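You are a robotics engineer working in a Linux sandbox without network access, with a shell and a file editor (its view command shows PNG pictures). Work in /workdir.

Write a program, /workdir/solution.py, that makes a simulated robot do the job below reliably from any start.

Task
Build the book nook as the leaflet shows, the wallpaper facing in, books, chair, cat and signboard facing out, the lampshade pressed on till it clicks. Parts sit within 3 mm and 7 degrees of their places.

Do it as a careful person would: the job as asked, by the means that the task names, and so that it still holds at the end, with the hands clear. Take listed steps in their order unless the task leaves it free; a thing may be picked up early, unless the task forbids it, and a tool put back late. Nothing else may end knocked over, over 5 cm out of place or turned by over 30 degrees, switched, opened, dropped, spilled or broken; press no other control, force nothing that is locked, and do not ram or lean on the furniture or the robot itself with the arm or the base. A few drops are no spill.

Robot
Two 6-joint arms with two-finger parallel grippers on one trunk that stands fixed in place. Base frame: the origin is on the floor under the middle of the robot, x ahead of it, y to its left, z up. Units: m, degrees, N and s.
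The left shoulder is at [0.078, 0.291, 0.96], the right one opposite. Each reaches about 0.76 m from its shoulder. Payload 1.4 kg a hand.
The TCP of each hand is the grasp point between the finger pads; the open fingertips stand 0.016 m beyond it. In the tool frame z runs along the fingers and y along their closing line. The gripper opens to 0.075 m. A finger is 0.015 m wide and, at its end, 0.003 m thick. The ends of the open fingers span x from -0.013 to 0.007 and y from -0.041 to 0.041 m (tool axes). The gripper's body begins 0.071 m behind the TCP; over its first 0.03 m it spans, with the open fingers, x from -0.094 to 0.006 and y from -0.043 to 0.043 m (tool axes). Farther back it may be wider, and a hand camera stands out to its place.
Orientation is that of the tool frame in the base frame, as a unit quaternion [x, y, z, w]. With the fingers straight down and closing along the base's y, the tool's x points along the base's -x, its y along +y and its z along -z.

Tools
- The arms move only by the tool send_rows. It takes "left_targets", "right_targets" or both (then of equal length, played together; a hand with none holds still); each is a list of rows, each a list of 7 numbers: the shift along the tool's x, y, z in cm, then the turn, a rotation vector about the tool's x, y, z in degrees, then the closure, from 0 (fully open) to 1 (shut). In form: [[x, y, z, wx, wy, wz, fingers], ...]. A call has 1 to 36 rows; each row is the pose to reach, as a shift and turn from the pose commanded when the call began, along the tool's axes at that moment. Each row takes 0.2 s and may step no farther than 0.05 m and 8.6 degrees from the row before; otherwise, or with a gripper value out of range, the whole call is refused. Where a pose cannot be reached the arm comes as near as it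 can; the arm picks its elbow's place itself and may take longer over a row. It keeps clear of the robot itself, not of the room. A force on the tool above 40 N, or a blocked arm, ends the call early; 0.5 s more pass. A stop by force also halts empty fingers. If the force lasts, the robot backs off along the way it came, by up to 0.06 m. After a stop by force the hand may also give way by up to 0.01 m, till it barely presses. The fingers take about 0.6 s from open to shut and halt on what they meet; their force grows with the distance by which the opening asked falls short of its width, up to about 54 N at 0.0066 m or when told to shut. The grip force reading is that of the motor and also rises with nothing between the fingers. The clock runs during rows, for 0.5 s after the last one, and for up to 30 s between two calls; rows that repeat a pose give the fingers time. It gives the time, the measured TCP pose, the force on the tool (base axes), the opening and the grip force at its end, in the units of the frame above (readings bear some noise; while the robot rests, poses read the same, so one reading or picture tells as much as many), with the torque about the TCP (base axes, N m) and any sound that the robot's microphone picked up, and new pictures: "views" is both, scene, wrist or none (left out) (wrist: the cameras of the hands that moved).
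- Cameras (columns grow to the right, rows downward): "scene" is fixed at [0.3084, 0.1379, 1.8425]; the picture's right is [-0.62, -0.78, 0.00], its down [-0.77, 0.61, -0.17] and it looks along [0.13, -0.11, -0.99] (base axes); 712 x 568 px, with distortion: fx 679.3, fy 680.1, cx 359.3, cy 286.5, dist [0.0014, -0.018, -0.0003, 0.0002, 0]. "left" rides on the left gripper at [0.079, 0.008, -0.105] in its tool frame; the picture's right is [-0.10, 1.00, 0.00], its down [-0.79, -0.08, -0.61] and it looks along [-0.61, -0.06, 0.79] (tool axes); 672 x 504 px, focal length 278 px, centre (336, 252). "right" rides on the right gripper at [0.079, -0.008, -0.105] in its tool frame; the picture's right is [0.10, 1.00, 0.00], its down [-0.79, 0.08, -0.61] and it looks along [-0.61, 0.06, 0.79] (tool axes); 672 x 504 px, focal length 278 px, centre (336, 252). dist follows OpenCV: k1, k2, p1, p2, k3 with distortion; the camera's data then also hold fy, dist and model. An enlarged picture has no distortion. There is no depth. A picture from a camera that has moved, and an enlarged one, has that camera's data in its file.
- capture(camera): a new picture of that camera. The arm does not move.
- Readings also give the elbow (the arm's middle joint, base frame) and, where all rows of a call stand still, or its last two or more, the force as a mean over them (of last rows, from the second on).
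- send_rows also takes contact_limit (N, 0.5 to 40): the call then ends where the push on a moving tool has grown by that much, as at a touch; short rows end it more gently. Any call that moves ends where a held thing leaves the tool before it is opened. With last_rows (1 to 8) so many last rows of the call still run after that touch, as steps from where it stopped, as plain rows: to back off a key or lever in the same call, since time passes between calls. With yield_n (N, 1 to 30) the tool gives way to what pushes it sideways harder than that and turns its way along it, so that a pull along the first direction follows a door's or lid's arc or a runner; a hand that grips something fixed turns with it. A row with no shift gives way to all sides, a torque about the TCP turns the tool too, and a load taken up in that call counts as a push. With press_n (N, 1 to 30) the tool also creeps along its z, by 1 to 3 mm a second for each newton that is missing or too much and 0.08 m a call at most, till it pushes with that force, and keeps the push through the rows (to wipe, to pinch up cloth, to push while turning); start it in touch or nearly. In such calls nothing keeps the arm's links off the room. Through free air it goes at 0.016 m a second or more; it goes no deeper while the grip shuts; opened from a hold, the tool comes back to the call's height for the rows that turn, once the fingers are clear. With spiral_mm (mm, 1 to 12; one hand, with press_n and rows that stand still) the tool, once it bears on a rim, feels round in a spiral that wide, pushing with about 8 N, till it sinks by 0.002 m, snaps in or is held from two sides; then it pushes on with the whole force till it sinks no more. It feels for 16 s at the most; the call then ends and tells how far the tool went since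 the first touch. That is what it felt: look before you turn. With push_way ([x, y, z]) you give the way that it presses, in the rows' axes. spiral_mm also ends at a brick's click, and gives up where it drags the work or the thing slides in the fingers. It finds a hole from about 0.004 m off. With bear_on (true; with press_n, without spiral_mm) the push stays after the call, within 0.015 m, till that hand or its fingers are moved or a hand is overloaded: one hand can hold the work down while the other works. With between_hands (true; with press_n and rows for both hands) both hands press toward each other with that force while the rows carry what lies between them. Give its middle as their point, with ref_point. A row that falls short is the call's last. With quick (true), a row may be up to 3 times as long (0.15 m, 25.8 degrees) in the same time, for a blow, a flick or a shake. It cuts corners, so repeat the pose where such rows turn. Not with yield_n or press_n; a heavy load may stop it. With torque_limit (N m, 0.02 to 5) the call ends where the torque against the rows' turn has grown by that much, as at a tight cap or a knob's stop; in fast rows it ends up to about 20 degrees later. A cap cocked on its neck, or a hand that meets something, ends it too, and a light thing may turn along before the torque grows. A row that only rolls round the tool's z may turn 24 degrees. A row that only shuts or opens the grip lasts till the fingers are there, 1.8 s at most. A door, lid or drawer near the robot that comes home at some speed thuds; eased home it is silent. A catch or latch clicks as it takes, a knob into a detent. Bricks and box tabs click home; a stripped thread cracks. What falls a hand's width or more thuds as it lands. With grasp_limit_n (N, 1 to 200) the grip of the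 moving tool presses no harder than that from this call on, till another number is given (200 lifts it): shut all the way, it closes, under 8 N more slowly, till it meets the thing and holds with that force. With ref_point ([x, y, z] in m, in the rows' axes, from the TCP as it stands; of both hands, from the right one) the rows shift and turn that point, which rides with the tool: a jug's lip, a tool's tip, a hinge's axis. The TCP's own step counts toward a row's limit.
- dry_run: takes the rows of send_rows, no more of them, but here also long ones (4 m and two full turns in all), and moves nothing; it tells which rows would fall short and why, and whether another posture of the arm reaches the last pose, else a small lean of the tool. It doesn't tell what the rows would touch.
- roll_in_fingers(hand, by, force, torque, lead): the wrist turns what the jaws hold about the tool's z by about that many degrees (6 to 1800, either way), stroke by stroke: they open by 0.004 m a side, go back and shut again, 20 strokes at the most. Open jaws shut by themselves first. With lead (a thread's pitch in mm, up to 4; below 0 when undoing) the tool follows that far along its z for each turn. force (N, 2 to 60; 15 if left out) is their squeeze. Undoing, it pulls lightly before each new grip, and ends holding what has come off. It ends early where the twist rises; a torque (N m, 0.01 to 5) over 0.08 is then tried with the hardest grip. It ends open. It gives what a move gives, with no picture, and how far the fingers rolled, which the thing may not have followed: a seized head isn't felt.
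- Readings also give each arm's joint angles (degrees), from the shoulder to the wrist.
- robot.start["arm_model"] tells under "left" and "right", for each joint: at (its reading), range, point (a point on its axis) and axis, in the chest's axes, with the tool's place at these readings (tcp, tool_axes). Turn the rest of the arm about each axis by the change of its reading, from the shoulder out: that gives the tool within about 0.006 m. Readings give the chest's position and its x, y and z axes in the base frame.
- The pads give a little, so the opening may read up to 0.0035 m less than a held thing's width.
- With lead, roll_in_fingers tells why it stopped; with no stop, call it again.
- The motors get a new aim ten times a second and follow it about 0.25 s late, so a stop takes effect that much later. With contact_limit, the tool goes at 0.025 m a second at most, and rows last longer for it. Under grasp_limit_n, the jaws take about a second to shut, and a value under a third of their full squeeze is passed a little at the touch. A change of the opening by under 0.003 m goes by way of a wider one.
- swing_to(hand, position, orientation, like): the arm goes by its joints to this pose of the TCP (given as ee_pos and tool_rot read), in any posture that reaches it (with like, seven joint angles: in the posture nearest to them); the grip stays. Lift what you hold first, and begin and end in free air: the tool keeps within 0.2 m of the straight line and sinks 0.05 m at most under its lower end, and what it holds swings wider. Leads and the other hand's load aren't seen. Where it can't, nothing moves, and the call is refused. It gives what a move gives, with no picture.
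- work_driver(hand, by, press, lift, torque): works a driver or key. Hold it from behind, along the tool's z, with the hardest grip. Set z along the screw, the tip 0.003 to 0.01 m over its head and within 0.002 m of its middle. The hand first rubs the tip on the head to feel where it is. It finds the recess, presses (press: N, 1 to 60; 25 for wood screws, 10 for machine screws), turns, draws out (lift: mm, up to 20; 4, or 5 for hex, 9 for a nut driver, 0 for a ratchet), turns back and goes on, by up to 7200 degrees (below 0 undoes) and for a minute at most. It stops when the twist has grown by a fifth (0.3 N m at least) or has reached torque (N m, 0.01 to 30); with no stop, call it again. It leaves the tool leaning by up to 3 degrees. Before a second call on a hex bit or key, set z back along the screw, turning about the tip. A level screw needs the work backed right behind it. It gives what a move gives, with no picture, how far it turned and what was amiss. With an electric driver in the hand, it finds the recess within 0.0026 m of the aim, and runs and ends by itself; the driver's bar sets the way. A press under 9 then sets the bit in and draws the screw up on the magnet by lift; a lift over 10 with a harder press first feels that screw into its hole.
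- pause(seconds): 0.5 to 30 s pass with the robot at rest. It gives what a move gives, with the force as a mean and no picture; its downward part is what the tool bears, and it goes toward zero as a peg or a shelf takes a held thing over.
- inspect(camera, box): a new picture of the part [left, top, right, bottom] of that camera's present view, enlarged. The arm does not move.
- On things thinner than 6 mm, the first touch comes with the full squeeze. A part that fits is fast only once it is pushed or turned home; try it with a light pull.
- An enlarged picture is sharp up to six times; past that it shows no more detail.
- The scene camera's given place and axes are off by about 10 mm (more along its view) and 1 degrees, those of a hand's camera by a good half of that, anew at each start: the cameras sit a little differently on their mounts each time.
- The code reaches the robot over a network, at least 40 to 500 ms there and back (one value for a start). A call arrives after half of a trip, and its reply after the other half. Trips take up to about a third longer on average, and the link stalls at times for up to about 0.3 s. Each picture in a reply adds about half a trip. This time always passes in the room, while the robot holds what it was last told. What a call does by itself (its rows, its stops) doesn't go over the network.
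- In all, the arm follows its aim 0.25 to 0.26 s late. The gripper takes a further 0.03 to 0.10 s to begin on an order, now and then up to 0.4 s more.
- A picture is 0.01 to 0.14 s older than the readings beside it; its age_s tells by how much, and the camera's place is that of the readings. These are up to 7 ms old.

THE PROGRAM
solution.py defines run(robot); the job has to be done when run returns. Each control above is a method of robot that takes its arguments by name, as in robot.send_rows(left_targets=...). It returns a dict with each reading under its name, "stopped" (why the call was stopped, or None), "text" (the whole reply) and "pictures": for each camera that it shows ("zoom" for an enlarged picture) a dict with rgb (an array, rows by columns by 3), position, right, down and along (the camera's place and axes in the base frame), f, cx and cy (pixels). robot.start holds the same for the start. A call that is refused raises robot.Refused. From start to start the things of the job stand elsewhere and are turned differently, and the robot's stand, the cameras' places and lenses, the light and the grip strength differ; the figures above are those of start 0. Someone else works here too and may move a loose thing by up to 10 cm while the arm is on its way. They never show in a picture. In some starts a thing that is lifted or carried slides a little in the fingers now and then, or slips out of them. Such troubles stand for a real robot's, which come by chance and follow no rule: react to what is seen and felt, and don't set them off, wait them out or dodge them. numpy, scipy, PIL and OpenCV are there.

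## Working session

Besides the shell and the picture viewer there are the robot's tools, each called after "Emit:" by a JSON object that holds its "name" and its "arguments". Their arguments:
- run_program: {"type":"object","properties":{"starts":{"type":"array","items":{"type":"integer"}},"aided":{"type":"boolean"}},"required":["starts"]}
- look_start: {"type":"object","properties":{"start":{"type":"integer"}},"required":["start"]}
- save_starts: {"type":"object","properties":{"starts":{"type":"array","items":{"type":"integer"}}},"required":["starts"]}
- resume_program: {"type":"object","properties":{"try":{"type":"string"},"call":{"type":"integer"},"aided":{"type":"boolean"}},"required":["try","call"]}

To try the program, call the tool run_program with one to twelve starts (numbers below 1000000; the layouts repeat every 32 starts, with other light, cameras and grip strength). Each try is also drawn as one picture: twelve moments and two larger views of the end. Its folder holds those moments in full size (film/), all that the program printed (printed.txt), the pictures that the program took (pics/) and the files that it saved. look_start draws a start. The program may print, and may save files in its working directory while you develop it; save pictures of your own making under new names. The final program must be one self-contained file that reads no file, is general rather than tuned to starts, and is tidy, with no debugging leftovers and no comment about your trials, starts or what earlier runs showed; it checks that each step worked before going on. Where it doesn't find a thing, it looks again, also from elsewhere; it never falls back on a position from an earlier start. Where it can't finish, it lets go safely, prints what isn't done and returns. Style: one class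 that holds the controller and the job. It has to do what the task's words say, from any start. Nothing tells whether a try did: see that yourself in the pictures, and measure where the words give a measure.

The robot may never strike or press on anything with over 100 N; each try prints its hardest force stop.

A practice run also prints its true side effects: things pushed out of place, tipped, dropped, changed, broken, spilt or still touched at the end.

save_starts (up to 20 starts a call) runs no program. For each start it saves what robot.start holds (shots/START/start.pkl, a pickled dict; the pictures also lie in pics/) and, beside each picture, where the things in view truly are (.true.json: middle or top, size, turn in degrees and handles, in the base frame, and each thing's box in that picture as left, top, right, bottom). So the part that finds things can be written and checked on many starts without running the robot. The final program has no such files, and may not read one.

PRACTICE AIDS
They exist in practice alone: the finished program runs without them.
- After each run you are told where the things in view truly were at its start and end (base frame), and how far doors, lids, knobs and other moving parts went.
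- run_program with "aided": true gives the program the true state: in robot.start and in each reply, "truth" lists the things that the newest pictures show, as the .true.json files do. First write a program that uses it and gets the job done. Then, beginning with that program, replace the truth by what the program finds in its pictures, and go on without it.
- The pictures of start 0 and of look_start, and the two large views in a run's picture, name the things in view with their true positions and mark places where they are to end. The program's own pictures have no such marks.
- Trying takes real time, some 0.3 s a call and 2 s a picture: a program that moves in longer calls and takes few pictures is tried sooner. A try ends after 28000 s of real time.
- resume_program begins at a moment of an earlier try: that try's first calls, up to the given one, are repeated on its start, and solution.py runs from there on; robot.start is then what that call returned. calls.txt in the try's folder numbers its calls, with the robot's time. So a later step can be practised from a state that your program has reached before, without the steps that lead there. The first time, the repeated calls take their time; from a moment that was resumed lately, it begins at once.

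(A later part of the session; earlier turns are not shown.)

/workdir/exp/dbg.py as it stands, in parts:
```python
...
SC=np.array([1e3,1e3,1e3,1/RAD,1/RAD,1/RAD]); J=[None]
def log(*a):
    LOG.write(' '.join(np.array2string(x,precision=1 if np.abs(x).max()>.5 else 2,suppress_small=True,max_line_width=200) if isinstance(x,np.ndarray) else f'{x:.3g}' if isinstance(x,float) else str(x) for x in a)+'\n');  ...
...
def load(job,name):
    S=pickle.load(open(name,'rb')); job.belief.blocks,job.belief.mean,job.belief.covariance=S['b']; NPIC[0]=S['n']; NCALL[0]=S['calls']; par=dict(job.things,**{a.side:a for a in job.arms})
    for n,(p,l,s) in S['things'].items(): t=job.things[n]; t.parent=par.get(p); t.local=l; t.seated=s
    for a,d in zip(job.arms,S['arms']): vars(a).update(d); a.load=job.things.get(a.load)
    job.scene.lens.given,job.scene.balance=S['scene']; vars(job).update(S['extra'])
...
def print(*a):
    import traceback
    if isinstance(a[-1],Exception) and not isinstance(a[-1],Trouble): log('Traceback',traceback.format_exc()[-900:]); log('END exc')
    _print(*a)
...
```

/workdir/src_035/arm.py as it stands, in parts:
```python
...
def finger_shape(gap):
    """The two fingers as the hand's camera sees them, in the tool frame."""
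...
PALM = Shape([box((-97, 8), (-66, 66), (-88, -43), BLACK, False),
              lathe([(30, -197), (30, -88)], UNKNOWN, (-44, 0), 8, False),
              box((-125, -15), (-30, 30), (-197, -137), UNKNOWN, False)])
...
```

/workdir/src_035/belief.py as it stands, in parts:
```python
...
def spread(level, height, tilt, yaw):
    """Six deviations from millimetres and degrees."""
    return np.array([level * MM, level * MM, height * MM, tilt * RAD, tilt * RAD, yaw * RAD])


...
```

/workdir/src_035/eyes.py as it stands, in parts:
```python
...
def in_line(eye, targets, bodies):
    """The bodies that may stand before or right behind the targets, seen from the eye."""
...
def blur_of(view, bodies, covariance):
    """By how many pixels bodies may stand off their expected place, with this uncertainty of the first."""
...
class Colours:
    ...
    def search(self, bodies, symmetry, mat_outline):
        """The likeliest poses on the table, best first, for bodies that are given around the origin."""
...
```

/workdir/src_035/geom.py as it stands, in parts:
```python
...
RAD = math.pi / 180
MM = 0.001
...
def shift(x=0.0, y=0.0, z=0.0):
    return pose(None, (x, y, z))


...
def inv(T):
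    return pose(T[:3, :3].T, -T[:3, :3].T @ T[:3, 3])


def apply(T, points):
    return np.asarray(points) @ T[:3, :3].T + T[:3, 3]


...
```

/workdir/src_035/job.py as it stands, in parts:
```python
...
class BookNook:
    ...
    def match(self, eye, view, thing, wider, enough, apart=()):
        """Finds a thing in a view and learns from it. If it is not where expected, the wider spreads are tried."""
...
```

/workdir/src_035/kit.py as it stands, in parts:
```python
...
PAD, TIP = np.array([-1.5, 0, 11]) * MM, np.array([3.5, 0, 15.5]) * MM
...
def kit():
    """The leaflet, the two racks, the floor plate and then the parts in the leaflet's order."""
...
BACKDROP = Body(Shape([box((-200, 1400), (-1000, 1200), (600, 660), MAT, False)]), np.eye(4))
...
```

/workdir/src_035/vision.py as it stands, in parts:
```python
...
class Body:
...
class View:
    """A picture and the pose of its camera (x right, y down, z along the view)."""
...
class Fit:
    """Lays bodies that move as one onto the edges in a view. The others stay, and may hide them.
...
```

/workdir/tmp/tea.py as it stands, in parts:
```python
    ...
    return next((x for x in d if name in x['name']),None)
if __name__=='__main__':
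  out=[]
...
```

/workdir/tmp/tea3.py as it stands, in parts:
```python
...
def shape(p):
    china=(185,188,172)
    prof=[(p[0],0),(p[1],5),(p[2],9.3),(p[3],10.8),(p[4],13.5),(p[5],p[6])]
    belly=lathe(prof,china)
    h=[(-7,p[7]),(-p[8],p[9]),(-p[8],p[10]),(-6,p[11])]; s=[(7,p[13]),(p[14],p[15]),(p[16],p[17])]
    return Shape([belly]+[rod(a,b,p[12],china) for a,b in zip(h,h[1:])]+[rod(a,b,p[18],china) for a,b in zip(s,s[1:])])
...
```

```bash
cd /workdir && ls -t tmp/*.py | head -40; cat src/vision.py | sed -n 120,298p; ls runs/036_start15/pics | head -5
```

```text
tmp/s15b.py
tmp/s15.py
tmp/stress035.py
tmp/dry035.py
tmp/new035.py
tmp/e52.py
tmp/q44.py
tmp/e51.py
tmp/q43.py
tmp/stress.py
tmp/e50.py
tmp/q42.py
tmp/q41.py
tmp/q40.py
tmp/dry.py
tmp/t11.py
tmp/st.py
tmp/q39.py
tmp/e11.py
tmp/q38.py
tmp/e10.py
tmp/q37.py
tmp/e9.py
tmp/e8.py
tmp/q36.py
tmp/q35.py
tmp/e7.py
tmp/q34.py
tmp/e6.py
tmp/q33.py
tmp/e5.py
tmp/e4.py
tmp/q32.py
tmp/refit.py
tmp/q31.py
tmp/q30.py
tmp/rc.py
tmp/e3.py
tmp/q26.py
tmp/q25.py
    def __init__(self, picture, at=None, balance=(0, 0, 0)):
        self.rgb = picture["rgb"]
        axes = np.array([picture["right"], picture["down"], picture["along"]]).T
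        self.given = pose(Rotation.from_matrix(axes).as_matrix(), picture["position"])
        self.pose = self.given if at is None else at
        self.f = np.array([picture["f"], picture.get("fy", picture["f"])])
        self.centre = np.array([picture["cx"], picture["cy"]]) - 0.5
        self.size = np.array(self.rgb.shape[1::-1])
        self.balance = np.array(balance, np.float32)
        self.smooth = cv2.GaussianBlur(self.rgb.astype(np.float32), (0, 0), 0.6)

    @property
    def eye(self):
        return self.pose[:3, 3]

    def project(self, points):
        c = (points - self.eye) @ self.pose[:3, :3]
        return c[..., :2] / np.maximum(c[..., 2:], 1e-3) * self.f + self.centre

    def rays(self, pixels):
        d = (np.asarray(pixels) - self.centre) / self.f
        return unit(np.concatenate([d, np.ones_like(d[..., :1])], -1)) @ self.pose[:3, :3].T

    def on_level(self, pixels, z):
        rays = self.rays(pixels)
        return self.eye + rays * (z - self.eye[2]) / rays[..., 2:]

    def inside(self, pixels, margin=3):
        return ((pixels > margin) & (pixels < self.size - 1 - margin)).all(-1)

    def sample(self, pixels):
        p = pixels.astype(np.float32)
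        return cv2.remap(self.smooth, p[..., 0], p[..., 1], cv2.INTER_LINEAR, borderMode=cv2.BORDER_REPLICATE)


def visible_edges(view, targets, others, most):
    """Points on the edges that the view should show: place, pixel, image normal and the colours on both sides."""
    ends = []
    for body in targets:
        edges = body.shape.edges
        sight = unit(apply(inv(body.pose), view.eye) - edges[:, 0])
        one, two = (sight * edges[:, 2]).sum(1), (sight * edges[:, 3]).sum(1)
        keep = (one * two < 0) | (body.shape.crease & (np.minimum(one, two) > 0.12))
        ends.append(apply(body.pose, edges[keep, :2]))
    ends = np.concatenate(ends)
    middle = np.maximum((ends.mean(1) - view.eye) @ view.pose[:3, 2], 0.04)
    sight = unit(ends.mean(1) - view.eye)
    length = np.linalg.norm(np.cross(ends[:, 1] - ends[:, 0], sight), axis=1) * view.f[0] / middle
    total = np.cumsum(length)
    s = np.arange(2, total[-1] if len(total) else 0, 4.0)
    k = np.searchsorted(total, s)
    way = ends[k, 1] - ends[k, 0]
    points = ends[k, 1] - way * ((total[k] - s) / length[k])[:, None]
    keep = np.flatnonzero(view.inside(view.project(points)) & ((points - view.eye) @ view.pose[:3, 2] > 0.03))
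    keep = keep[np.linspace(0, len(keep) - 1, min(len(keep), most)).astype(int)]
    points, way = points[keep], unit(way[keep])
    bodies = list(targets) + list(others)
    distance = np.linalg.norm(points - view.eye, axis=1)
    keep = cast(view.eye, unit(points - view.eye), bodies, 0.12 * MM)[0] > distance
    points, way, distance = points[keep], way[keep], distance[keep]
    pixels = view.project(points)
    along = unit(view.project(points + way * 1e-5) - pixels)
    across = along[:, ::-1] * (-1, 1)
    depth, colour, normal = (a.reshape(2, len(points), *a.shape[1:]) for a in cast(
        view.eye, view.rays(np.concatenate([pixels - 2 * across, pixels + 2 * across])), bodies))
    step = 25 * distance / view.f[0]
    same = ((np.nan_to_num(colour[0]) == np.nan_to_num(colour[1])).all(1) & ((normal[0] * normal[1]).sum(1) > 0.9)
            & (np.abs(np.minimum(depth, 9)[0] - np.minimum(depth, 9)[1]) < step))
    keep = ~same & (depth.min(0) > distance - step)
    return points[keep], pixels[keep], across[keep], colour[:, keep]


def edge_candidates(view, pixels, across, colours, reach):
    """Where, across each expected edge, the picture has steps, and how well each fits the expected colours."""
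    s = np.arange(-reach - 4, reach + 5)
    line = pixels[:, None] + across[:, None] * s[:, None]
    along = across[:, None, ::-1] * (1, -1)
    rgb = sum(view.sample(line + along * t) for t in (-2.4, -1.2, 0, 1.2, 2.4)) / 5
    level = logs(rgb) + view.balance
    slope = np.linalg.norm(rgb[:, 4:-2] - rgb[:, 2:-4], axis=2)
    before, at, after = slope[:, :-2], slope[:, 1:-1], slope[:, 2:]
    peak = (at >= before) & (at > after) & view.inside(line[:, 4:-4], 1)
    offset = s[4:-4] + 0.5 * (before - after) / np.minimum(before - 2 * at + after, -1e-6)
    contrast = at / (rgb[:, 4:-4].mean(2) + 40)
    weight = peak * contrast ** 2 / (contrast ** 2 + 0.16 ** 2)
    for seen, wanted in ((level[:, 1:-7], colours[0]), (level[:, 7:-1], colours[1])):
        spread = 0.2 ** 2 + (4 * np.exp(-seen.mean(2))) ** 2
        miss = ((chroma(seen) - chroma(logs(wanted))[:, None]) ** 2).sum(2) / spread
        miss += (np.maximum(np.abs(seen.mean(2) - logs(wanted).mean(1)[:, None]) - 0.6, 0) / 0.35) ** 2
        weight = weight * np.where(np.isnan(miss), 0.7, 0.25 + 0.75 * np.exp(-0.5 * miss))
    best = np.argsort(-weight, axis=1)[:, :2 + reach // 3]
    weight = np.take_along_axis(weight, best, 1)
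    return np.where(weight > 0, np.take_along_axis(offset, best, 1), 1e3), weight


class Fit:
    """Lays bodies that move as one onto the edges in a view. The others stay, and may hide them.

    The unknown is a small shift and turn in the first body's frame, with the covariance expected beforehand.
    Afterwards: motion (base frame), support (share of the plain edges that were found) and count (edge points in sight).
    """

    def __init__(self, view, bodies, covariance, others=()):
        self.view, self.frame, self.bodies, self.others = view, bodies[0].pose, bodies, others
        self.covariance, self.prior = covariance, np.linalg.inv(covariance)
        self.vector = np.zeros(6)
        self.support, self.count, self.evidence, self.plainness = 0.0, 0, np.zeros((6, 6)), None

    @property
    def motion(self):
        return self.frame @ from_vector(self.vector) @ inv(self.frame)

    def gather(self, reach):
        view, motion = self.view, self.motion
        bodies = [Body(body.shape, motion @ body.pose) for body in self.bodies]
        points, pixels, across, colours = visible_edges(view, bodies, self.others, 450 + 50 * len(bodies))
        self.count = len(points)
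        if self.count < 12:
            return None
        contrast = np.square(colours[0] - colours[1]).sum(1) / (colours.mean((0, 2)) + 40) ** 2
        self.plainness = np.nan_to_num(np.maximum(contrast / (contrast + 0.3 ** 2), 0.1), nan=0.7)
        c = (points - view.eye) @ view.pose[:3, :3]
        g = across * view.f / c[:, 2:]
        g = np.c_[g, -(g * c[:, :2]).sum(1) / c[:, 2]] @ view.pose[:3, :3].T
        rows = np.c_[g, np.cross(points - bodies[0].pose[:3, 3], g)] @ np.kron(np.eye(2), self.frame[:3, :3])
        return rows, *edge_candidates(view, pixels, across, colours, reach)

    @staticmethod
    def match(found, step, sigma):
        rows, offsets, weights = found
        return weights * np.exp(-0.5 * ((offsets - (rows @ step)[:, None]) / sigma) ** 2)

    def descend(self, found, step, sigmas):
        rows, offsets, _ = found
        for sigma in sigmas:
            match = self.match(found, step, sigma)
            total = match.sum(1) + 0.08
            trust = min(1.0, 150 / len(rows)) / max(sigma, 0.7) ** 2
            self.evidence = trust * rows.T @ (rows * (match.sum(1) / total)[:, None])
            pull = trust * rows.T @ ((match * offsets).sum(1) / total)
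            step = np.linalg.solve(self.evidence + self.prior, pull - self.prior @ self.vector)
        return step

    def merit(self, found, step, sigma):
        v = self.vector + step
        return 60 * np.log(1 + self.match(found, step, sigma).max(1) / 0.15).mean() - 0.5 * v @ self.prior @ v

    def search(self, reach):
        """Tries the shifts that move the outline by up to so many pixels, and refines the best few."""
        found = self.gather(int(reach * 1.2) + 3)
        if found:
            rows = found[0]
            root = np.linalg.cholesky(self.covariance)
            gain, axes = np.linalg.eigh(root.T @ rows.T @ rows @ root / len(rows))
            axes, gain = root @ axes[:, -3:], np.sqrt(2 * np.maximum(gain[-3:], 1e-9))
            pitch = max(2.0, reach / 7)
            ticks = [np.arange(-n, n + 1) * pitch / g for g in gain for n in [int(min(reach, 3 * g) / pitch)]]
            ticks[0] = ticks[0][np.abs(ticks[0]) * gain[0] < 3.5 * pitch]
            steps = np.stack(np.meshgrid(*ticks), -1).reshape(-1, 3) @ axes.T
            few = [a[::max(1, len(rows) // 150)] for a in found]
            order = list(np.argsort([-self.merit(few, step, 0.8 * pitch) for step in steps]))
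            tried = []
            while order and len(tried) < 5:
                first = steps[order[0]]
                tried.append(self.descend(found, first, np.geomspace(1.2 * pitch, 1.0, 14)))
                order = [k for k in order if np.sqrt(np.mean((few[0] @ (steps[k] - first)) ** 2)) > 1.2 * pitch]
            self.vector = self.vector + max(tried, key=lambda step: self.merit(found, step, 1.2))
        return self.refine()

    def refine(self, rounds=((7, 2.5), (4, 1.2))):
        for reach, sigma in rounds:
            found = self.gather(reach)
            if not found:
                self.support = 0.0
                return self
            step = self.descend(found, np.zeros(6), np.geomspace(sigma, 0.8, 8))
            self.vector = self.vector + step
            self.support = np.average(np.minimum(self.match(found, step, 1.0).max(1) / 0.25, 1), weights=self.plainness)
        return self
000_left.json
000_left.png
000_right.json
000_right.png
000_scene.json
```

```bash
cd /workdir && cat tmp/refit.py tmp/rc.py; cat tmp/new.py; cat tmp/st.py; cat tmp/pkg.sh; cat tmp/sum.py
```

```text
import sys; NAME=sys.argv[1]; __name__='x'; exec(open('/workdir/tmp/tea.py').read())
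K={k.name:k for k in kit()}
china=(185,186,175)
def teapot(p):
    belly=lathe([(p[0],0),(p[1],5),(p[2],9.3),(p[3],10.8),(p[4],13.5),(p[5],p[6])],china)
    return Shape([belly]+tube([(-7,p[7]),(-p[8],p[9]),(-p[8],p[10]),(-6,p[11])],p[12],china)+tube([(7,p[13]),(p[14],p[15]),(p[16],p[17])],p[18],china))
def leg(p): return turned(WALNUT,[(p[0],0),(p[1],p[2]),(p[3],p[4])],[(p[3],p[4]),(p[3],p[5])],[(p[3],p[5]),(p[6],p[7]),(p[8],24)],top=peg(0,0,24))
def shade(p): return turned((205,185,135),[(p[0],p[5]),(p[1],p[2]),(p[3],p[4])],sides=32)
def lamp(p): return turned(BRASS,[(p[0],0),(p[1],p[2]),(p[3],p[4])],[(p[3],p[4]),(p[3],p[5])],[(p[3],p[5]),(p[6],p[7]),(p[6],p[8]),(p[3],p[9])],[(p[3],p[9]),(p[3],62)],top=peg(0,0,62,BRASS))
def plant(p): return Shape([lathe([(p[0],0),(p[1],p[2]),(p[3],p[4])],(105,60,38)),lathe([(p[5],12),(p[6],p[7]),(p[8],p[9]),(p[10],p[11]),(p[12],p[13])],(80,120,60),sides=16)])
def chair(p): return Shape([box((-p[0],p[0]),(-p[1],p[2]),(0,p[3]),(60,42,30)),cushion((-p[4],p[4]),(p[5],p[6]),(p[3],p[7]),p[15]),cushion((-p[8],p[8]),(-p[9],9.2),(p[3],p[10]),p[15]),cushion((-p[11],-p[8]),(-p[12],p[13]),(p[3],p[14]),p[15]),cushion((p[8],p[11]),(-p[12],p[13]),(p[3],p[14]),p[15])])
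def stool(p): return turned((52,98,90),[(p[0],0),(p[1],p[2]),(p[3],p[4])])
def disc(p): return turned((195,155,100),[(p[0],0),(p[1],p[2])],top=peg(0,0,p[2]),sides=32)
make,p={'teapot':(teapot,[6.8,8.45,8.3,7.45,4.85,.3,17,4.4,11.2,5,11,11.65,1,6.4,10.25,7.5,12.3,12.2,1.2]),'table leg':(leg,[9.9,9.9,5.6,4.45,9.1,11.3,6.5,13.7,6.5]),
 'lampshade':(shade,[13.7,13.3,5,9.2,19.1,0]),'lamp stand':(lamp,[9.8,9.8,5.4,4.45,9,29.7,5.95,34,47.5,52]),'pot plant':(plant,[6.75,8.4,11.2,7.5,11.9,6,8.3,15.6,8.3,19.1,7.2,21.2,3.5,24.3]),
 'armchair':(chair,[18.1,15,15,5.5,17,8.2,16.1,42,12.1,16,16,19.1,15,12.3,25.2,3.1]),'footstool':(stool,[9.1,10.5,12,8,15]),'table disc':(disc,[16.2,17,8.6])}[NAME]; p=np.array(p,float); p0=p.copy()
V=[]
for d in sorted(glob.glob('/workdir/runs/03[123]_start*')):
    ok={}
    for l in open(d+'/log.txt'):
        m=re.match(r'\s*APPROVE p(\d+) (.*) True',l)
        if m: ok[m[2]]=int(m[1])
    if NAME not in ok: continue
    F=list(rd(d+'/fits.pkl')); last={}
    for f in F:
        if f['name']=='floor' and f['eye']!='scene' and not f['held']: last[f['n']]=f
    for n,f in last.items():
        if n<ok[NAME]: continue
        seated=[q for q in ok if ok[q]<=n]
        T=f['pose']@K[NAME].seat; P=pic(d,n); v=View(P,f['cam'],f['balance'])
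        if not v.inside(v.project(T[:3,3]),20): continue
        held=[Body(K[g['name']].shape,g['pose']) for g in F if g['n']==n and g['held']][:1]
        b=[Body(K[NAME].shape,T)]
        others=in_line(v.eye,b,[Body(K[q].shape,f['pose']@K[q].seat) for q in seated if q!=NAME]+[Body(K['floor'].shape,f['pose']),Body(finger_shape(f['hand'][1]),f['hand'][0]),Body(PALM,f['hand'][0])]+held)+[BACKDROP]
        cov=np.diag(spread(.4,.15,.1,2 if NAME=='teapot' else .3)**2); fit=Fit(v,b,cov,others).search(8)
        if fit.count>40 and fit.support>.55:
            c=v.project(apply(T,K[NAME].shape.corners)); lo=np.maximum(c.min(0)-25,0).astype(int); hi=np.minimum(c.max(0)+25,v.size).astype(int)
            P=dict(P,rgb=P['rgb'][lo[1]:hi[1],lo[0]:hi[0]].copy(),cx=P['cx']-lo[0],cy=P['cy']-lo[1])
            V.append([View(P,f['cam'],f['balance']),T,fit.motion@T,others,cov,fit.count,math.degrees(math.acos(unit(apply(inv(T),v.eye))[2]))])
rng=np.random.default_rng(0); bins=[[x for x in V if lo<=x[6]<hi] for lo,hi in ((0,35),(35,50),(50,65),(65,100))]
V=[x for b in bins for x in sorted(b,key=lambda x:-x[5]*rng.uniform(.5,1))[:12]]; print(NAME,len(V),[len(b) for b in bins],flush=True)
def refit(sh):
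    for x in V: x[2]=Fit(x[0],[Body(sh,x[1])],x[4],x[3]).search(8).motion@x[1]
def score(sh,sig):
    t=0
    for v,_,T,o,*_ in V:
        P,px,ac,col=visible_edges(v,[Body(sh,T)],o,900); off,w=edge_candidates(v,px,ac,col,5); t+=np.mean((np.sqrt(w)*np.exp(-.5*(off/sig)**2)).max(1))
    return t/len(V)
def bias(sh):
    r=[]
    for v,T,_,o,cov,*_ in V:
        s=apply(inv(T),v.eye); D=np.linalg.norm(s); s=s/D; c=cov.copy(); c[:3,:3]+=np.eye(3)*.6e-3**2+np.outer(s,s)*(.04*D)**2
        f=Fit(v,[Body(sh,T)],c,o).search(8); r.append((100*f.vector[:3]@s/D,f.support,*(f.vector[:3]-s*(f.vector[:3]@s))*1e3))
    r=np.array(r); return np.median(r,0),r.std(0)
print('before',bias(make(p)))
for sig,st in ((1.6,.4),(1.3,.2),(1.1,.1)):
    refit(make(p)); best=score(make(p),sig)
    for rep in range(2):
      for i in range(len(p)):
        for d in (st,-st):
            q=p.copy(); q[i]+=d
            try: s=score(make(q),sig)-.001*np.abs(q-p0).sum()+.001*np.abs(p-p0).sum()
            except Exception: continue
            if s>best: p=q; best=score(make(p),sig); break
    print(sig,round(best,3),p.round(2).tolist(),flush=True)
print('after',bias(make(p)))
# raw crops: python3 tmp/rc.py cx cy half RUN/START/P ...
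import sys,cv2,glob,numpy as np
cx,cy,half=map(int,sys.argv[1:4]); ims=[]
for a in sys.argv[4:]:
    r,s,n=a.split('/'); d=f'/workdir/runs/{r}_start{s}'
    f=sorted(glob.glob(f'{d}/pics/*_zoom.png'))[int(n)-1]; im=cv2.imread(f); im=(255*(im/255)**.7).astype(np.uint8)
    im=cv2.resize(im[max(cy-half,0):cy+half,max(cx-half,0):cx+half],(420,420),interpolation=cv2.INTER_CUBIC); cv2.putText(im,a,(4,16),0,.5,(0,255,255),2); ims.append(im)
c=4
while len(ims)%c: ims.append(0*ims[0])
cv2.imwrite('/workdir/tmp/a.png',np.vstack([np.hstack(ims[i:i+c]) for i in range(0,len(ims),c)]))
import sys,pickle,time,glob,json,os
for f in ['geom','vision','kit','belief','arm','room','eyes','job']: exec(compile(open(f'/workdir/src/{f}.py').read(),f'/workdir/src/{f}.py','exec'))
sys.path.insert(0,'/workdir/tmp'); from mont import mont
np.set_printoptions(precision=2,suppress=True,linewidth=170)
class Fake:
    def __init__(s,n): s.start=pickle.load(open(f'/workdir/shots/{n}/start.pkl','rb'))
class Scene:
    """offline robot with scene zooms from tiles"""
    def __init__(s,n,run='012'):
        s.D=D=pickle.load(open(f'/workdir/runs/{run}_start{n}/D.pkl','rb')); s.start=D['start']; s.truth=D['start']['truth']; s.calls=0
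        W=D['whole']; h,w=W['rgb'].shape[:2]; s.big=np.zeros((4*h,4*w,3),np.uint8); base=View(W)
        for b,p,_ in D['tiles']:
            v=View(p); xs,ys=np.meshgrid(np.arange(4*b[0],4*b[2]),np.arange(4*b[1],4*b[3]))
            px=v.project(base.eye+base.rays(np.stack([(xs+.5)/4-.5,(ys+.5)/4-.5],-1))).astype(np.float32)
            s.big[ys,xs]=cv2.remap(p['rgb'],px[...,0],px[...,1],cv2.INTER_LINEAR,borderMode=cv2.BORDER_REPLICATE)
    def inspect(s,camera,box):
        s.calls+=1; W=dict(s.D['whole']); h,w=W['rgb'].shape[:2]; k=w/(box[2]-box[0])
        if k>1.01:
            M=np.array([[4/k,0,4*box[0]+2/k-.5],[0,4/k,4*box[1]+2/k-.5]]); src=s.big if k>3 else cv2.GaussianBlur(s.big,(0,0),1.6/k)
            W.update(rgb=cv2.warpAffine(src,M,(w,h),flags=cv2.INTER_CUBIC|cv2.WARP_INVERSE_MAP,borderMode=cv2.BORDER_REPLICATE),f=W['f']*k,cx=(W['cx']-box[0])*k,cy=(W['cy']-box[1])*k)
        return {'pictures':{'zoom':W}}
exec(open('/workdir/tmp/new.py').read())
class FR(Fake):
    Refused=KeyError
def state(run,st,name):
    job=BookNook(FR(32)); S=pickle.load(open(f'/workdir/runs/{run}_start{st}/{name}','rb'))
    job.belief.blocks,job.belief.mean,job.belief.covariance=S['b']; par=dict(job.things,**{a.side:a for a in job.arms})
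    for n,(p,l,s) in S['things'].items(): t=job.things[n]; t.parent=par.get(p); t.local=l; t.seated=s
    for a,d in zip(job.arms,S['arms']): vars(a).update(d); a.load=job.things.get(a.load)
    job.scene.lens.given,job.scene.balance=S['scene']; vars(job).update(S['extra']); return job
def xyz(T): return np.r_[T[:3,3]*1e3,yaw_of(T)/RAD]
def plan(job,path='/workdir/tmp/a.png'):
    im=np.full((900,1500,3),255,np.uint8); px=lambda p:np.int32(np.c_[(0.8-p[:,1])*1000,(0.95-p[:,0])*1000])
    cv2.polylines(im,[px(job.mat)],True,(0,160,0))
    for t in job.things.values():
        if t.known:
            o=px(footprint(t.body)); cv2.polylines(im,[o],True,(0,0,0) if not t.seated else (200,0,0))
            if t.kind.symmetry==1: cv2.line(im,*map(tuple,px(apply(t.pose,[(0,0,0),(0,t.shape.low[1]-.008,0)])).tolist()),(255,0,255))
            if not t.seated and not t.parent: cv2.putText(im,t.name,tuple(int(v) for v in o.mean(0)),0,.4,(0,0,200))
    for a in job.arms: cv2.circle(im,tuple(int(v) for v in px(a.base[None])[0]),680,(200,200,200))
    im=im[100:720,100:1300]; cv2.imwrite(path,im); return im
def table(job,p,costs):
    k=p.kind; n=len(LEANS)
    with np.printoptions(precision=1,linewidth=200):
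        for a in (0,1):
            for g in range(0,len(k.holds),n):
                if np.isfinite(costs[a,g:g+n]).any(): print('   ','LR'[a],k.grips[g].point[0],k.grips[g].heading,k.grips[g].skew,costs[a,g:g+n])
#!/bin/bash
# run a python script over numbers on two cores
s=$1; shift; echo "$@" | tr ' ' '\n' | OMP_NUM_THREADS=1 OPENBLAS_NUM_THREADS=1 xargs -P2 -n1 python3 $s
# compact summary of runs: python3 tmp/sum.py 018 [starts]
import sys,glob,re
for d in sorted(glob.glob(f'/workdir/runs/{sys.argv[1]}_start*')):
    n=d.split('start')[1]
    if sys.argv[2:] and n not in sys.argv[2:]: continue
    out=[]; L=open(d+'/log.txt').read().split('\n'); looks=0
    for i,l in enumerate(L):
        s=l.strip()
        if s.startswith('> mount'): looks=0
        if s.startswith('look'): looks+=1
        m=re.search(r' c(\d+)',s); c=m.group(1) if m else ''
        if s.startswith('APPROVE'):
            nm=re.match(r'APPROVE p\d+ (.*?) (True|False)',s); out.append(f'{nm.group(1)[:7]}:{looks}'+('' if nm.group(2)=='True' else ' NOT'+s[nm.end():]))
        elif s.startswith('!!'): out.append('!'+re.sub(r' t\d+','',s[11:]).replace('the ','').replace('; commanded pose is now measured one',''))
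        elif s.startswith('WATCH'): out.append('watch')
        elif s.startswith('> right'): out.append('RIGHT')
        elif s.startswith('> slide'): out.append('slide '+s.split()[2]+'@'+c)
        elif s.startswith('> take'): last=s.split()[3]
        elif s.startswith('> set_down'): out.append('stow '+last)
        elif s.startswith('call') and 'heard' in s and 'snap' not in s: out.append('HEARD'+s[4:60])
        elif s.startswith('Traceback'):
            e=[x.strip() for x in L[i:] if x.strip()]; k=next((j for j,x in enumerate(e) if x.startswith('END')),len(e))
            if 'Trouble' not in e[k-1]: out.append('EXC '+' / '.join([x.split(', ')[-1] for x in e[:k] if x.startswith('File')][-3:])+' '+e[k-1][:70])
        elif s.startswith('END'): out.append(s[:30])
    print(n,' | '.join(out))
```

```bash
cd /workdir && python3 - <<'E'
import cv2,glob,numpy as np
fs=sorted(glob.glob('runs/036_start15/pics/*zoom*.png'))
ims=[cv2.imread(f'runs/036_start15/p{n}.jpg') for n in (183,184)]
print([i.shape for i in ims])
def crop(im):
    h,w=im.shape[:2]; return cv2.resize(im[int(h*.45):int(h*.95),int(w*.35):int(w*.7)],None,fx=2.5,fy=2.5,interpolation=cv2.INTER_CUBIC)
cv2.imwrite('tmp/a.png',np.hstack([crop(i) for i in ims]))
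E
grep -hE "fit p[0-9]+ . (window|picture|clock) wall" runs/03[3456]_start*/log.txt | wc -l
```

```text
[(504, 672, 3), (504, 672, 3)]
1137
```

View /workdir/tmp/a.png

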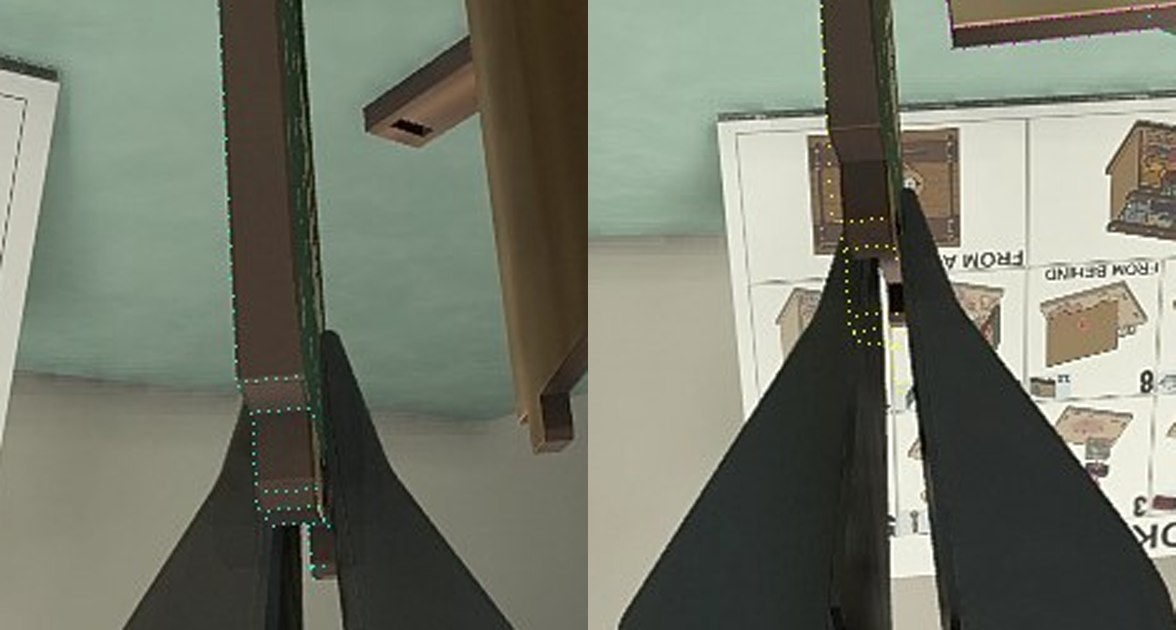

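```bash
cd /workdir && sed -n 1,14p tmp/tea.py | cut -c1-260; cat > tmp/w1.py <<'E'
import sys,re
exec(open('/workdir/tmp/new.py').read())
from PIL import Image
def rd(p):
    f=open(p,'rb')
    while True:
        try: yield pickle.load(f)
        except EOFError: return
def pic(d,n):
    f=sorted(glob.glob(f'{d}/pics/*_zoom.png'))[n-1]; P=json.load(open(f[:-4]+'.json')); P['rgb']=np.array(Image.open(f))[...,:3]; return P
K={k.name:k for k in kit()}; SC=np.array([1e3,1e3,1e3,1/RAD,1/RAD,1/RAD])
def in_grip(rel,*dev):
    pad=inv(rel)@shift(*PAD); axes=np.block([[pad[:3,:3],np.cross(pad[:3,3],pad[:3,:3].T).T],[np.zeros((3,3)),pad[:3,:3]]]); return axes*dev*np.repeat((MM,RAD),3)
def cases(d):
    F=list(rd(d+'/fits.pkl'))
    for f in F:
        if f['held'] and f['name'].endswith('wall') and f['hand'] is not None and math.dist(f['hand'][0][:3,3],apply(f['pose'],(0,0,.107)))<.05:
            v=View(pic(d,f['n']),f['cam'],f['balance']); b=[Body(K[f['name']].shape,f['pose'])]
            others=in_line(v.eye,b,[Body(K[q].shape,T) for q,T in f['others']]+[Body(finger_shape(f['hand'][1]),f['hand'][0]),Body(PALM,f['hand'][0])])+[BACKDROP]
            yield f,v,b,others,inv(f['hand'][0])@f['pose']
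if __name__=='__main__':
  for d in sorted(glob.glob(f'/workdir/runs/{sys.argv[1]}')):
    for f,v,b,others,rel in cases(d):
        base=in_grip(rel,.4,.4,.3,.5,.2,.5); out=[]
        for more in (np.zeros((6,1)),np.c_[in_grip(rel,1.5,0.1,1.5,.1,3,.1),spread(0,6,0,0)]):
            c=base@base.T+more@more.T; fit=Fit(v,b,c,others).search(int(np.clip(3*blur_of(v,b,c),6,90))); out.append(fit)
        print(d[-11:],f['n'],f['name'][:5],f'{out[0].support:.2f} {out[1].support:.2f}',out[1].count,(out[1].vector*SC).round(1),flush=True)
E
python3 tmp/w1.py 036_start15 | head -30
```

```text
exec(open('/workdir/tmp/new.py').read()); from sd import rd
import re
def pic(d,n):
    f=sorted(glob.glob(f'{d}/pics/*_zoom.json'))[n-1]; p=json.load(open(f)); p['rgb']=cv2.imread(f[:-4]+'png')[:,:,::-1]; return p
def truth(st,name):
    d=json.load(open(f'/workdir/shots/{st%32+32}/pics/000_scene.true.json'))
    d=d if isinstance(d,list) else d.get('things',d.values())
    return next((x for x in d if name in x['name']),None)
if __name__=='__main__':
  out=[]
  for d in sorted(glob.glob('/workdir/runs/0[123]*_start*')):
    if not os.path.exists(d+'/fits.pkl'): continue
    st=int(d.split('start')[1]); tr=truth(st,'teapot')
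    if not tr: continue
036_start15 168 clock 0.99 0.98 102 [-0.2 -0.  -0.3 -0.  -0.   0. ]
036_start15 169 clock 0.95 0.95 99 [-0.1  0.  -0.2 -0.   0.  -0. ]
036_start15 170 clock 0.97 0.97 97 [ 0.   0.   0.5  0.   0.1 -0.1]
036_start15 174 windo 0.99 0.99 79 [-0.  0. -0.  0.  0.  0.]
036_start15 175 windo 0.84 0.85 65 [-0.5  0.   0.5  0.   0.3  0. ]
036_start15 176 windo 0.80 0.79 63 [ 0.4  0.1  0.1 -0.  -0.1 -0.1]
036_start15 177 windo 0.90 0.90 64 [-0. -0.  0.  0.  0.  0.]
036_start15 178 windo 0.89 0.88 64 [-1.9  0.1 -0.2  0.   0.5  0.2]
036_start15 179 windo 0.90 0.92 63 [ 2.  -0.3 -1.7 -0.2 -1.1 -0. ]
036_start15 183 pictu 0.97 0.97 126 [ 1.5 -0.1  0.3 -0.  -0.2 -0. ]
036_start15 184 pictu 0.73 0.97 92 [  3.3  -0.4 -12.   -0.3  -2.4  -0.1]
036_start15 185 pictu 0.69 0.97 92 [  3.1  -0.4 -12.1  -0.3  -2.4  -0. ]
036_start15 186 pictu 0.76 0.97 96 [  5.   -0.4 -11.7  -0.4  -2.7  -0.3]
036_start15 187 pictu 0.75 0.98 94 [  3.3  -0.2 -12.   -0.4  -2.5  -0.4]
036_start15 188 pictu 0.69 0.79 103 [ 1.9  0.1 -6.5 -0.3 -0.9 -0.4]
036_start15 192 pictu 0.74 0.95 98 [  1.5   0.6 -10.7  -0.1  -1.2  -0.9]
036_start15 196 pictu 0.76 0.89 101 [-2.6  0.1 -9.4 -0.1  0.4 -0. ]
036_start15 197 pictu 0.79 0.79 91 [ 6.1 -0.9 -4.1 -0.4 -3.5  0.1]
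036_start15 198 pictu 0.77 0.95 98 [ -2.5   0.9 -10.1  -0.1  -0.   -0.7]
036_start15 199 pictu 0.79 0.96 101 [ -1.9   0.9 -10.1  -0.2  -0.1  -0.9]
036_start15 203 pictu 0.77 0.90 97 [ -0.9   0.  -10.3  -0.2  -0.4  -0.1]
036_start15 204 pictu 0.77 0.94 99 [ -1.7   1.  -10.3  -0.1  -0.2  -0.8]
036_start15 205 pictu 0.79 0.96 98 [ -0.8   0.8 -10.5  -0.2  -0.6  -0.8]
036_start15 206 pictu 0.81 0.90 100 [ -1.6   0.3 -10.3  -0.2  -0.3  -0.3]
036_start15 207 pictu 0.76 0.93 99 [ -1.6   1.  -10.   -0.2  -0.1  -0.9]
036_start15 208 pictu 0.77 0.93 105 [-3.7  1.2 -9.6  0.   0.6 -0.7]
036_start15 209 pictu 0.71 0.89 104 [-6.2  0.9 -8.8  0.   1.5 -0.3]
036_start15 210 pictu 0.74 0.75 100 [-0.1 -0.1  0.7 -0.  -0.5  0.1]
036_start15 211 pictu 0.75 0.92 101 [ -2.    0.2 -10.2  -0.3  -0.1  -0.1]
036_start15 212 pictu 0.77 0.92 100 [-2.1  0.9 -9.8  0.   0.1 -0.5]Traceback (most recent call last):
  File "/workdir/tmp/w1.py", line 27, in <module>
    print(d[-11:],f['n'],f['name'][:5],f'{out[0].support:.2f} {out[1].support:.2f}',out[1].count,(out[1].vector*SC).round(1),flush=True)
    ~~~~~^^^^^^^^^^^^^^^^^^^^^^^^^^^^^^^^^^^^^^^^^^^^^^^^^^^^^^^^^^^^^^^^^^^^^^^^^^^^^^^^^^^^^^^^^^^^^^^^^^^^^^^^^^^^^^^^^^^^^^^^^^^^^^^
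BrokenPipeError: [Errno 32] Broken pipe
Exception ignored on flushing sys.stdout:
BrokenPipeError: [Errno 32] Broken pipe
```

```bash
cd /workdir && ls -d runs/03[1-6]_start* | sed 's/runs\///' | grep -v 036_start15 > tmp/dirs.txt; wc -l tmp/dirs.txt; time (cat tmp/dirs.txt | OMP_NUM_THREADS=1 xargs -P2 -n1 python3 tmp/w1.py > tmp/w1.out 2>&1); wc -l tmp/w1.out; python3 - <<'E'
import re,numpy as np
L=[l for l in open('/workdir/tmp/w1.out') if re.match(r'\S+ \d+ \w+ ',l)]
a=np.array([[float(x) for x in l.split()[3:5]] for l in L])
print(np.percentile(a[:,0],[1,5,10,25,50]))
for l,(n,w) in zip(L,a):
    if w>n+.05 and n<.9: print(l.strip())
E
```

```text
20 tmp/dirs.txt
203 tmp/w1.out
[0.6002 0.65   0.73   0.83   0.91  ]
033_start66 217 pictu 0.74 0.90 109 [ 2.2 -0.2 -3.2 -0.  -0.7  0.1]
033_start66 218 pictu 0.81 0.89 108 [ 1.1 -0.2 -2.9  0.  -0.4 -0.1]
033_start66 219 pictu 0.78 0.93 104 [-2.5  0.4 -4.4  0.4  1.4 -0.2]
033_start66 220 pictu 0.81 0.94 107 [ 2.  -0.2 -3.3  0.  -0.1  0.1]
033_start66 221 pictu 0.73 0.79 120 [-0.   0.  -2.9  0.2  0.2 -0.2]
033_start66 222 pictu 0.84 0.91 119 [ 1.3 -0.3 -3.2  0.1  0.  -0.1]
034_start66 197 pictu 0.71 0.81 104 [ 0.7  0.2 -3.9  0.1 -0.2  0.1]
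034_start66 198 pictu 0.81 0.91 115 [-0.1  0.1 -4.4  0.2  0.3 -0.1]
034_start66 199 pictu 0.80 0.88 104 [ 1.7 -0.3 -3.5 -0.  -0.6 -0.1]
034_start66 200 pictu 0.75 0.83 114 [ 2.2 -0.4 -3.8 -0.  -0.6 -0.1]
034_start66 201 pictu 0.80 0.91 114 [ 2.2 -0.4 -3.7 -0.  -0.6 -0.2]
034_start66 202 pictu 0.75 0.88 115 [ 0.7 -0.3 -4.1  0.1 -0.  -0.3]
034_start66 203 pictu 0.78 0.91 115 [ 2.7 -0.6 -3.7 -0.  -0.7 -0.1]
034_start66 204 pictu 0.62 0.79 115 [ 2.5 -0.7 -3.4 -0.1 -0.9 -0.2]
real	0m14.281s
user	0m26.464s
sys	0m0.976s
```

```bash
cd /workdir && grep -l "left the hand" runs/*/log.txt | head -30; grep -h -B3 "left the hand" runs/0[23]*/log.txt | cut -c1-200 | head -60; ls -d runs/*_start* | wc -l; du -sh runs; df -h /workdir | tail -1
```

```text
runs/017_start43/log.txt
88
3.4G	runs
/dev/vda        252G  5.1G   77G   7% /
```

```bash
cd /workdir && python3 - <<'E'
import glob,re
# held-part fits with a wide prior that beat the narrow one
for d in sorted(glob.glob('runs/0[23]*_start*/log.txt')):
    L=open(d).read().split('\n'); held=None; prev=None
    for l in L:
        m=re.match(r'\s*> take \w+ (.*) lean',l)
        if m: held=m[1]
        if '> let_go' in l: held=None
        m=re.match(r'\s*fit p(\d+) (\w) (.*?) ([01]\.\d\d) n(\d+) d \[(.*?)\] sd \[(.*?)\]',l)
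        if m:
            if prev and held==m[3]==prev[3] and m[1]==prev[1] and float(m[4])>float(prev[4])+.15:
                dv=[float(x) for x in m[6].split()]
                if abs(dv[2])>2 or abs(dv[3])>4 or abs(dv[4])>4: print(d[5:16],m[1],m[3],prev[4],m[4],dv)
            prev=m
E
```

```text
027_start36 139 teapot 0.00 0.80 [-0.9, 1.0, 0.6, 7.2, 7.0, -0.5]
027_start42 170 teapot 0.52 0.68 [0.4, 0.2, -0.5, -2.6, -7.3, 0.5]
027_start42 287 cat 0.20 0.46 [-5.2, 5.4, 1.8, 8.1, 6.8, -0.5]
027_start42 288 cat 0.25 0.53 [-0.5, 3.5, 0.4, 4.7, 0.6, -4.8]
027_start42 290 cat 0.20 0.55 [-1.5, 4.7, 2.6, 8.1, 4.9, -1.8]
027_start42 292 cat 0.27 0.61 [-1.9, 5.1, 2.9, 8.2, 5.0, 0.0]
027_start42 302 cat 0.55 0.71 [-1.8, 0.8, 7.2, 0.9, 6.8, 2.3]
027_start42 315 cat 0.59 0.79 [5.2, -0.5, -3.9, -0.6, -17.4, -0.6]
033_start69 171 teapot 0.40 0.62 [1.9, -1.0, -0.7, -3.5, -7.8, 1.8]
033_start69 184 teapot 0.56 0.77 [-1.4, 3.3, -3.6, -0.5, -0.3, 0.0]
033_start69 188 teapot 0.45 0.69 [-1.1, 2.7, -3.0, -0.4, -0.4, -0.0]
033_start69 196 teapot 0.52 0.74 [-0.8, 2.6, -2.1, -0.2, -0.4, 30.1]
033_start69 204 teapot 0.51 0.74 [-0.0, 3.3, -3.5, -0.5, -0.2, -0.0]
034_start13 105 armchair 0.44 0.94 [0.6, 2.9, -2.3, -0.3, 0.2, 0.0]
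034_start66 170 cat 0.44 0.62 [-0.9, 1.0, 3.2, 1.0, 3.4, 1.2]
036_start15 62 red shelf 0.38 0.60 [1.5, -0.2, -5.3, -0.6, -4.1, -0.1]
036_start19 53 armchair 0.26 0.94 [-0.2, -0.9, -3.0, -2.1, 0.6, 0.2]
```

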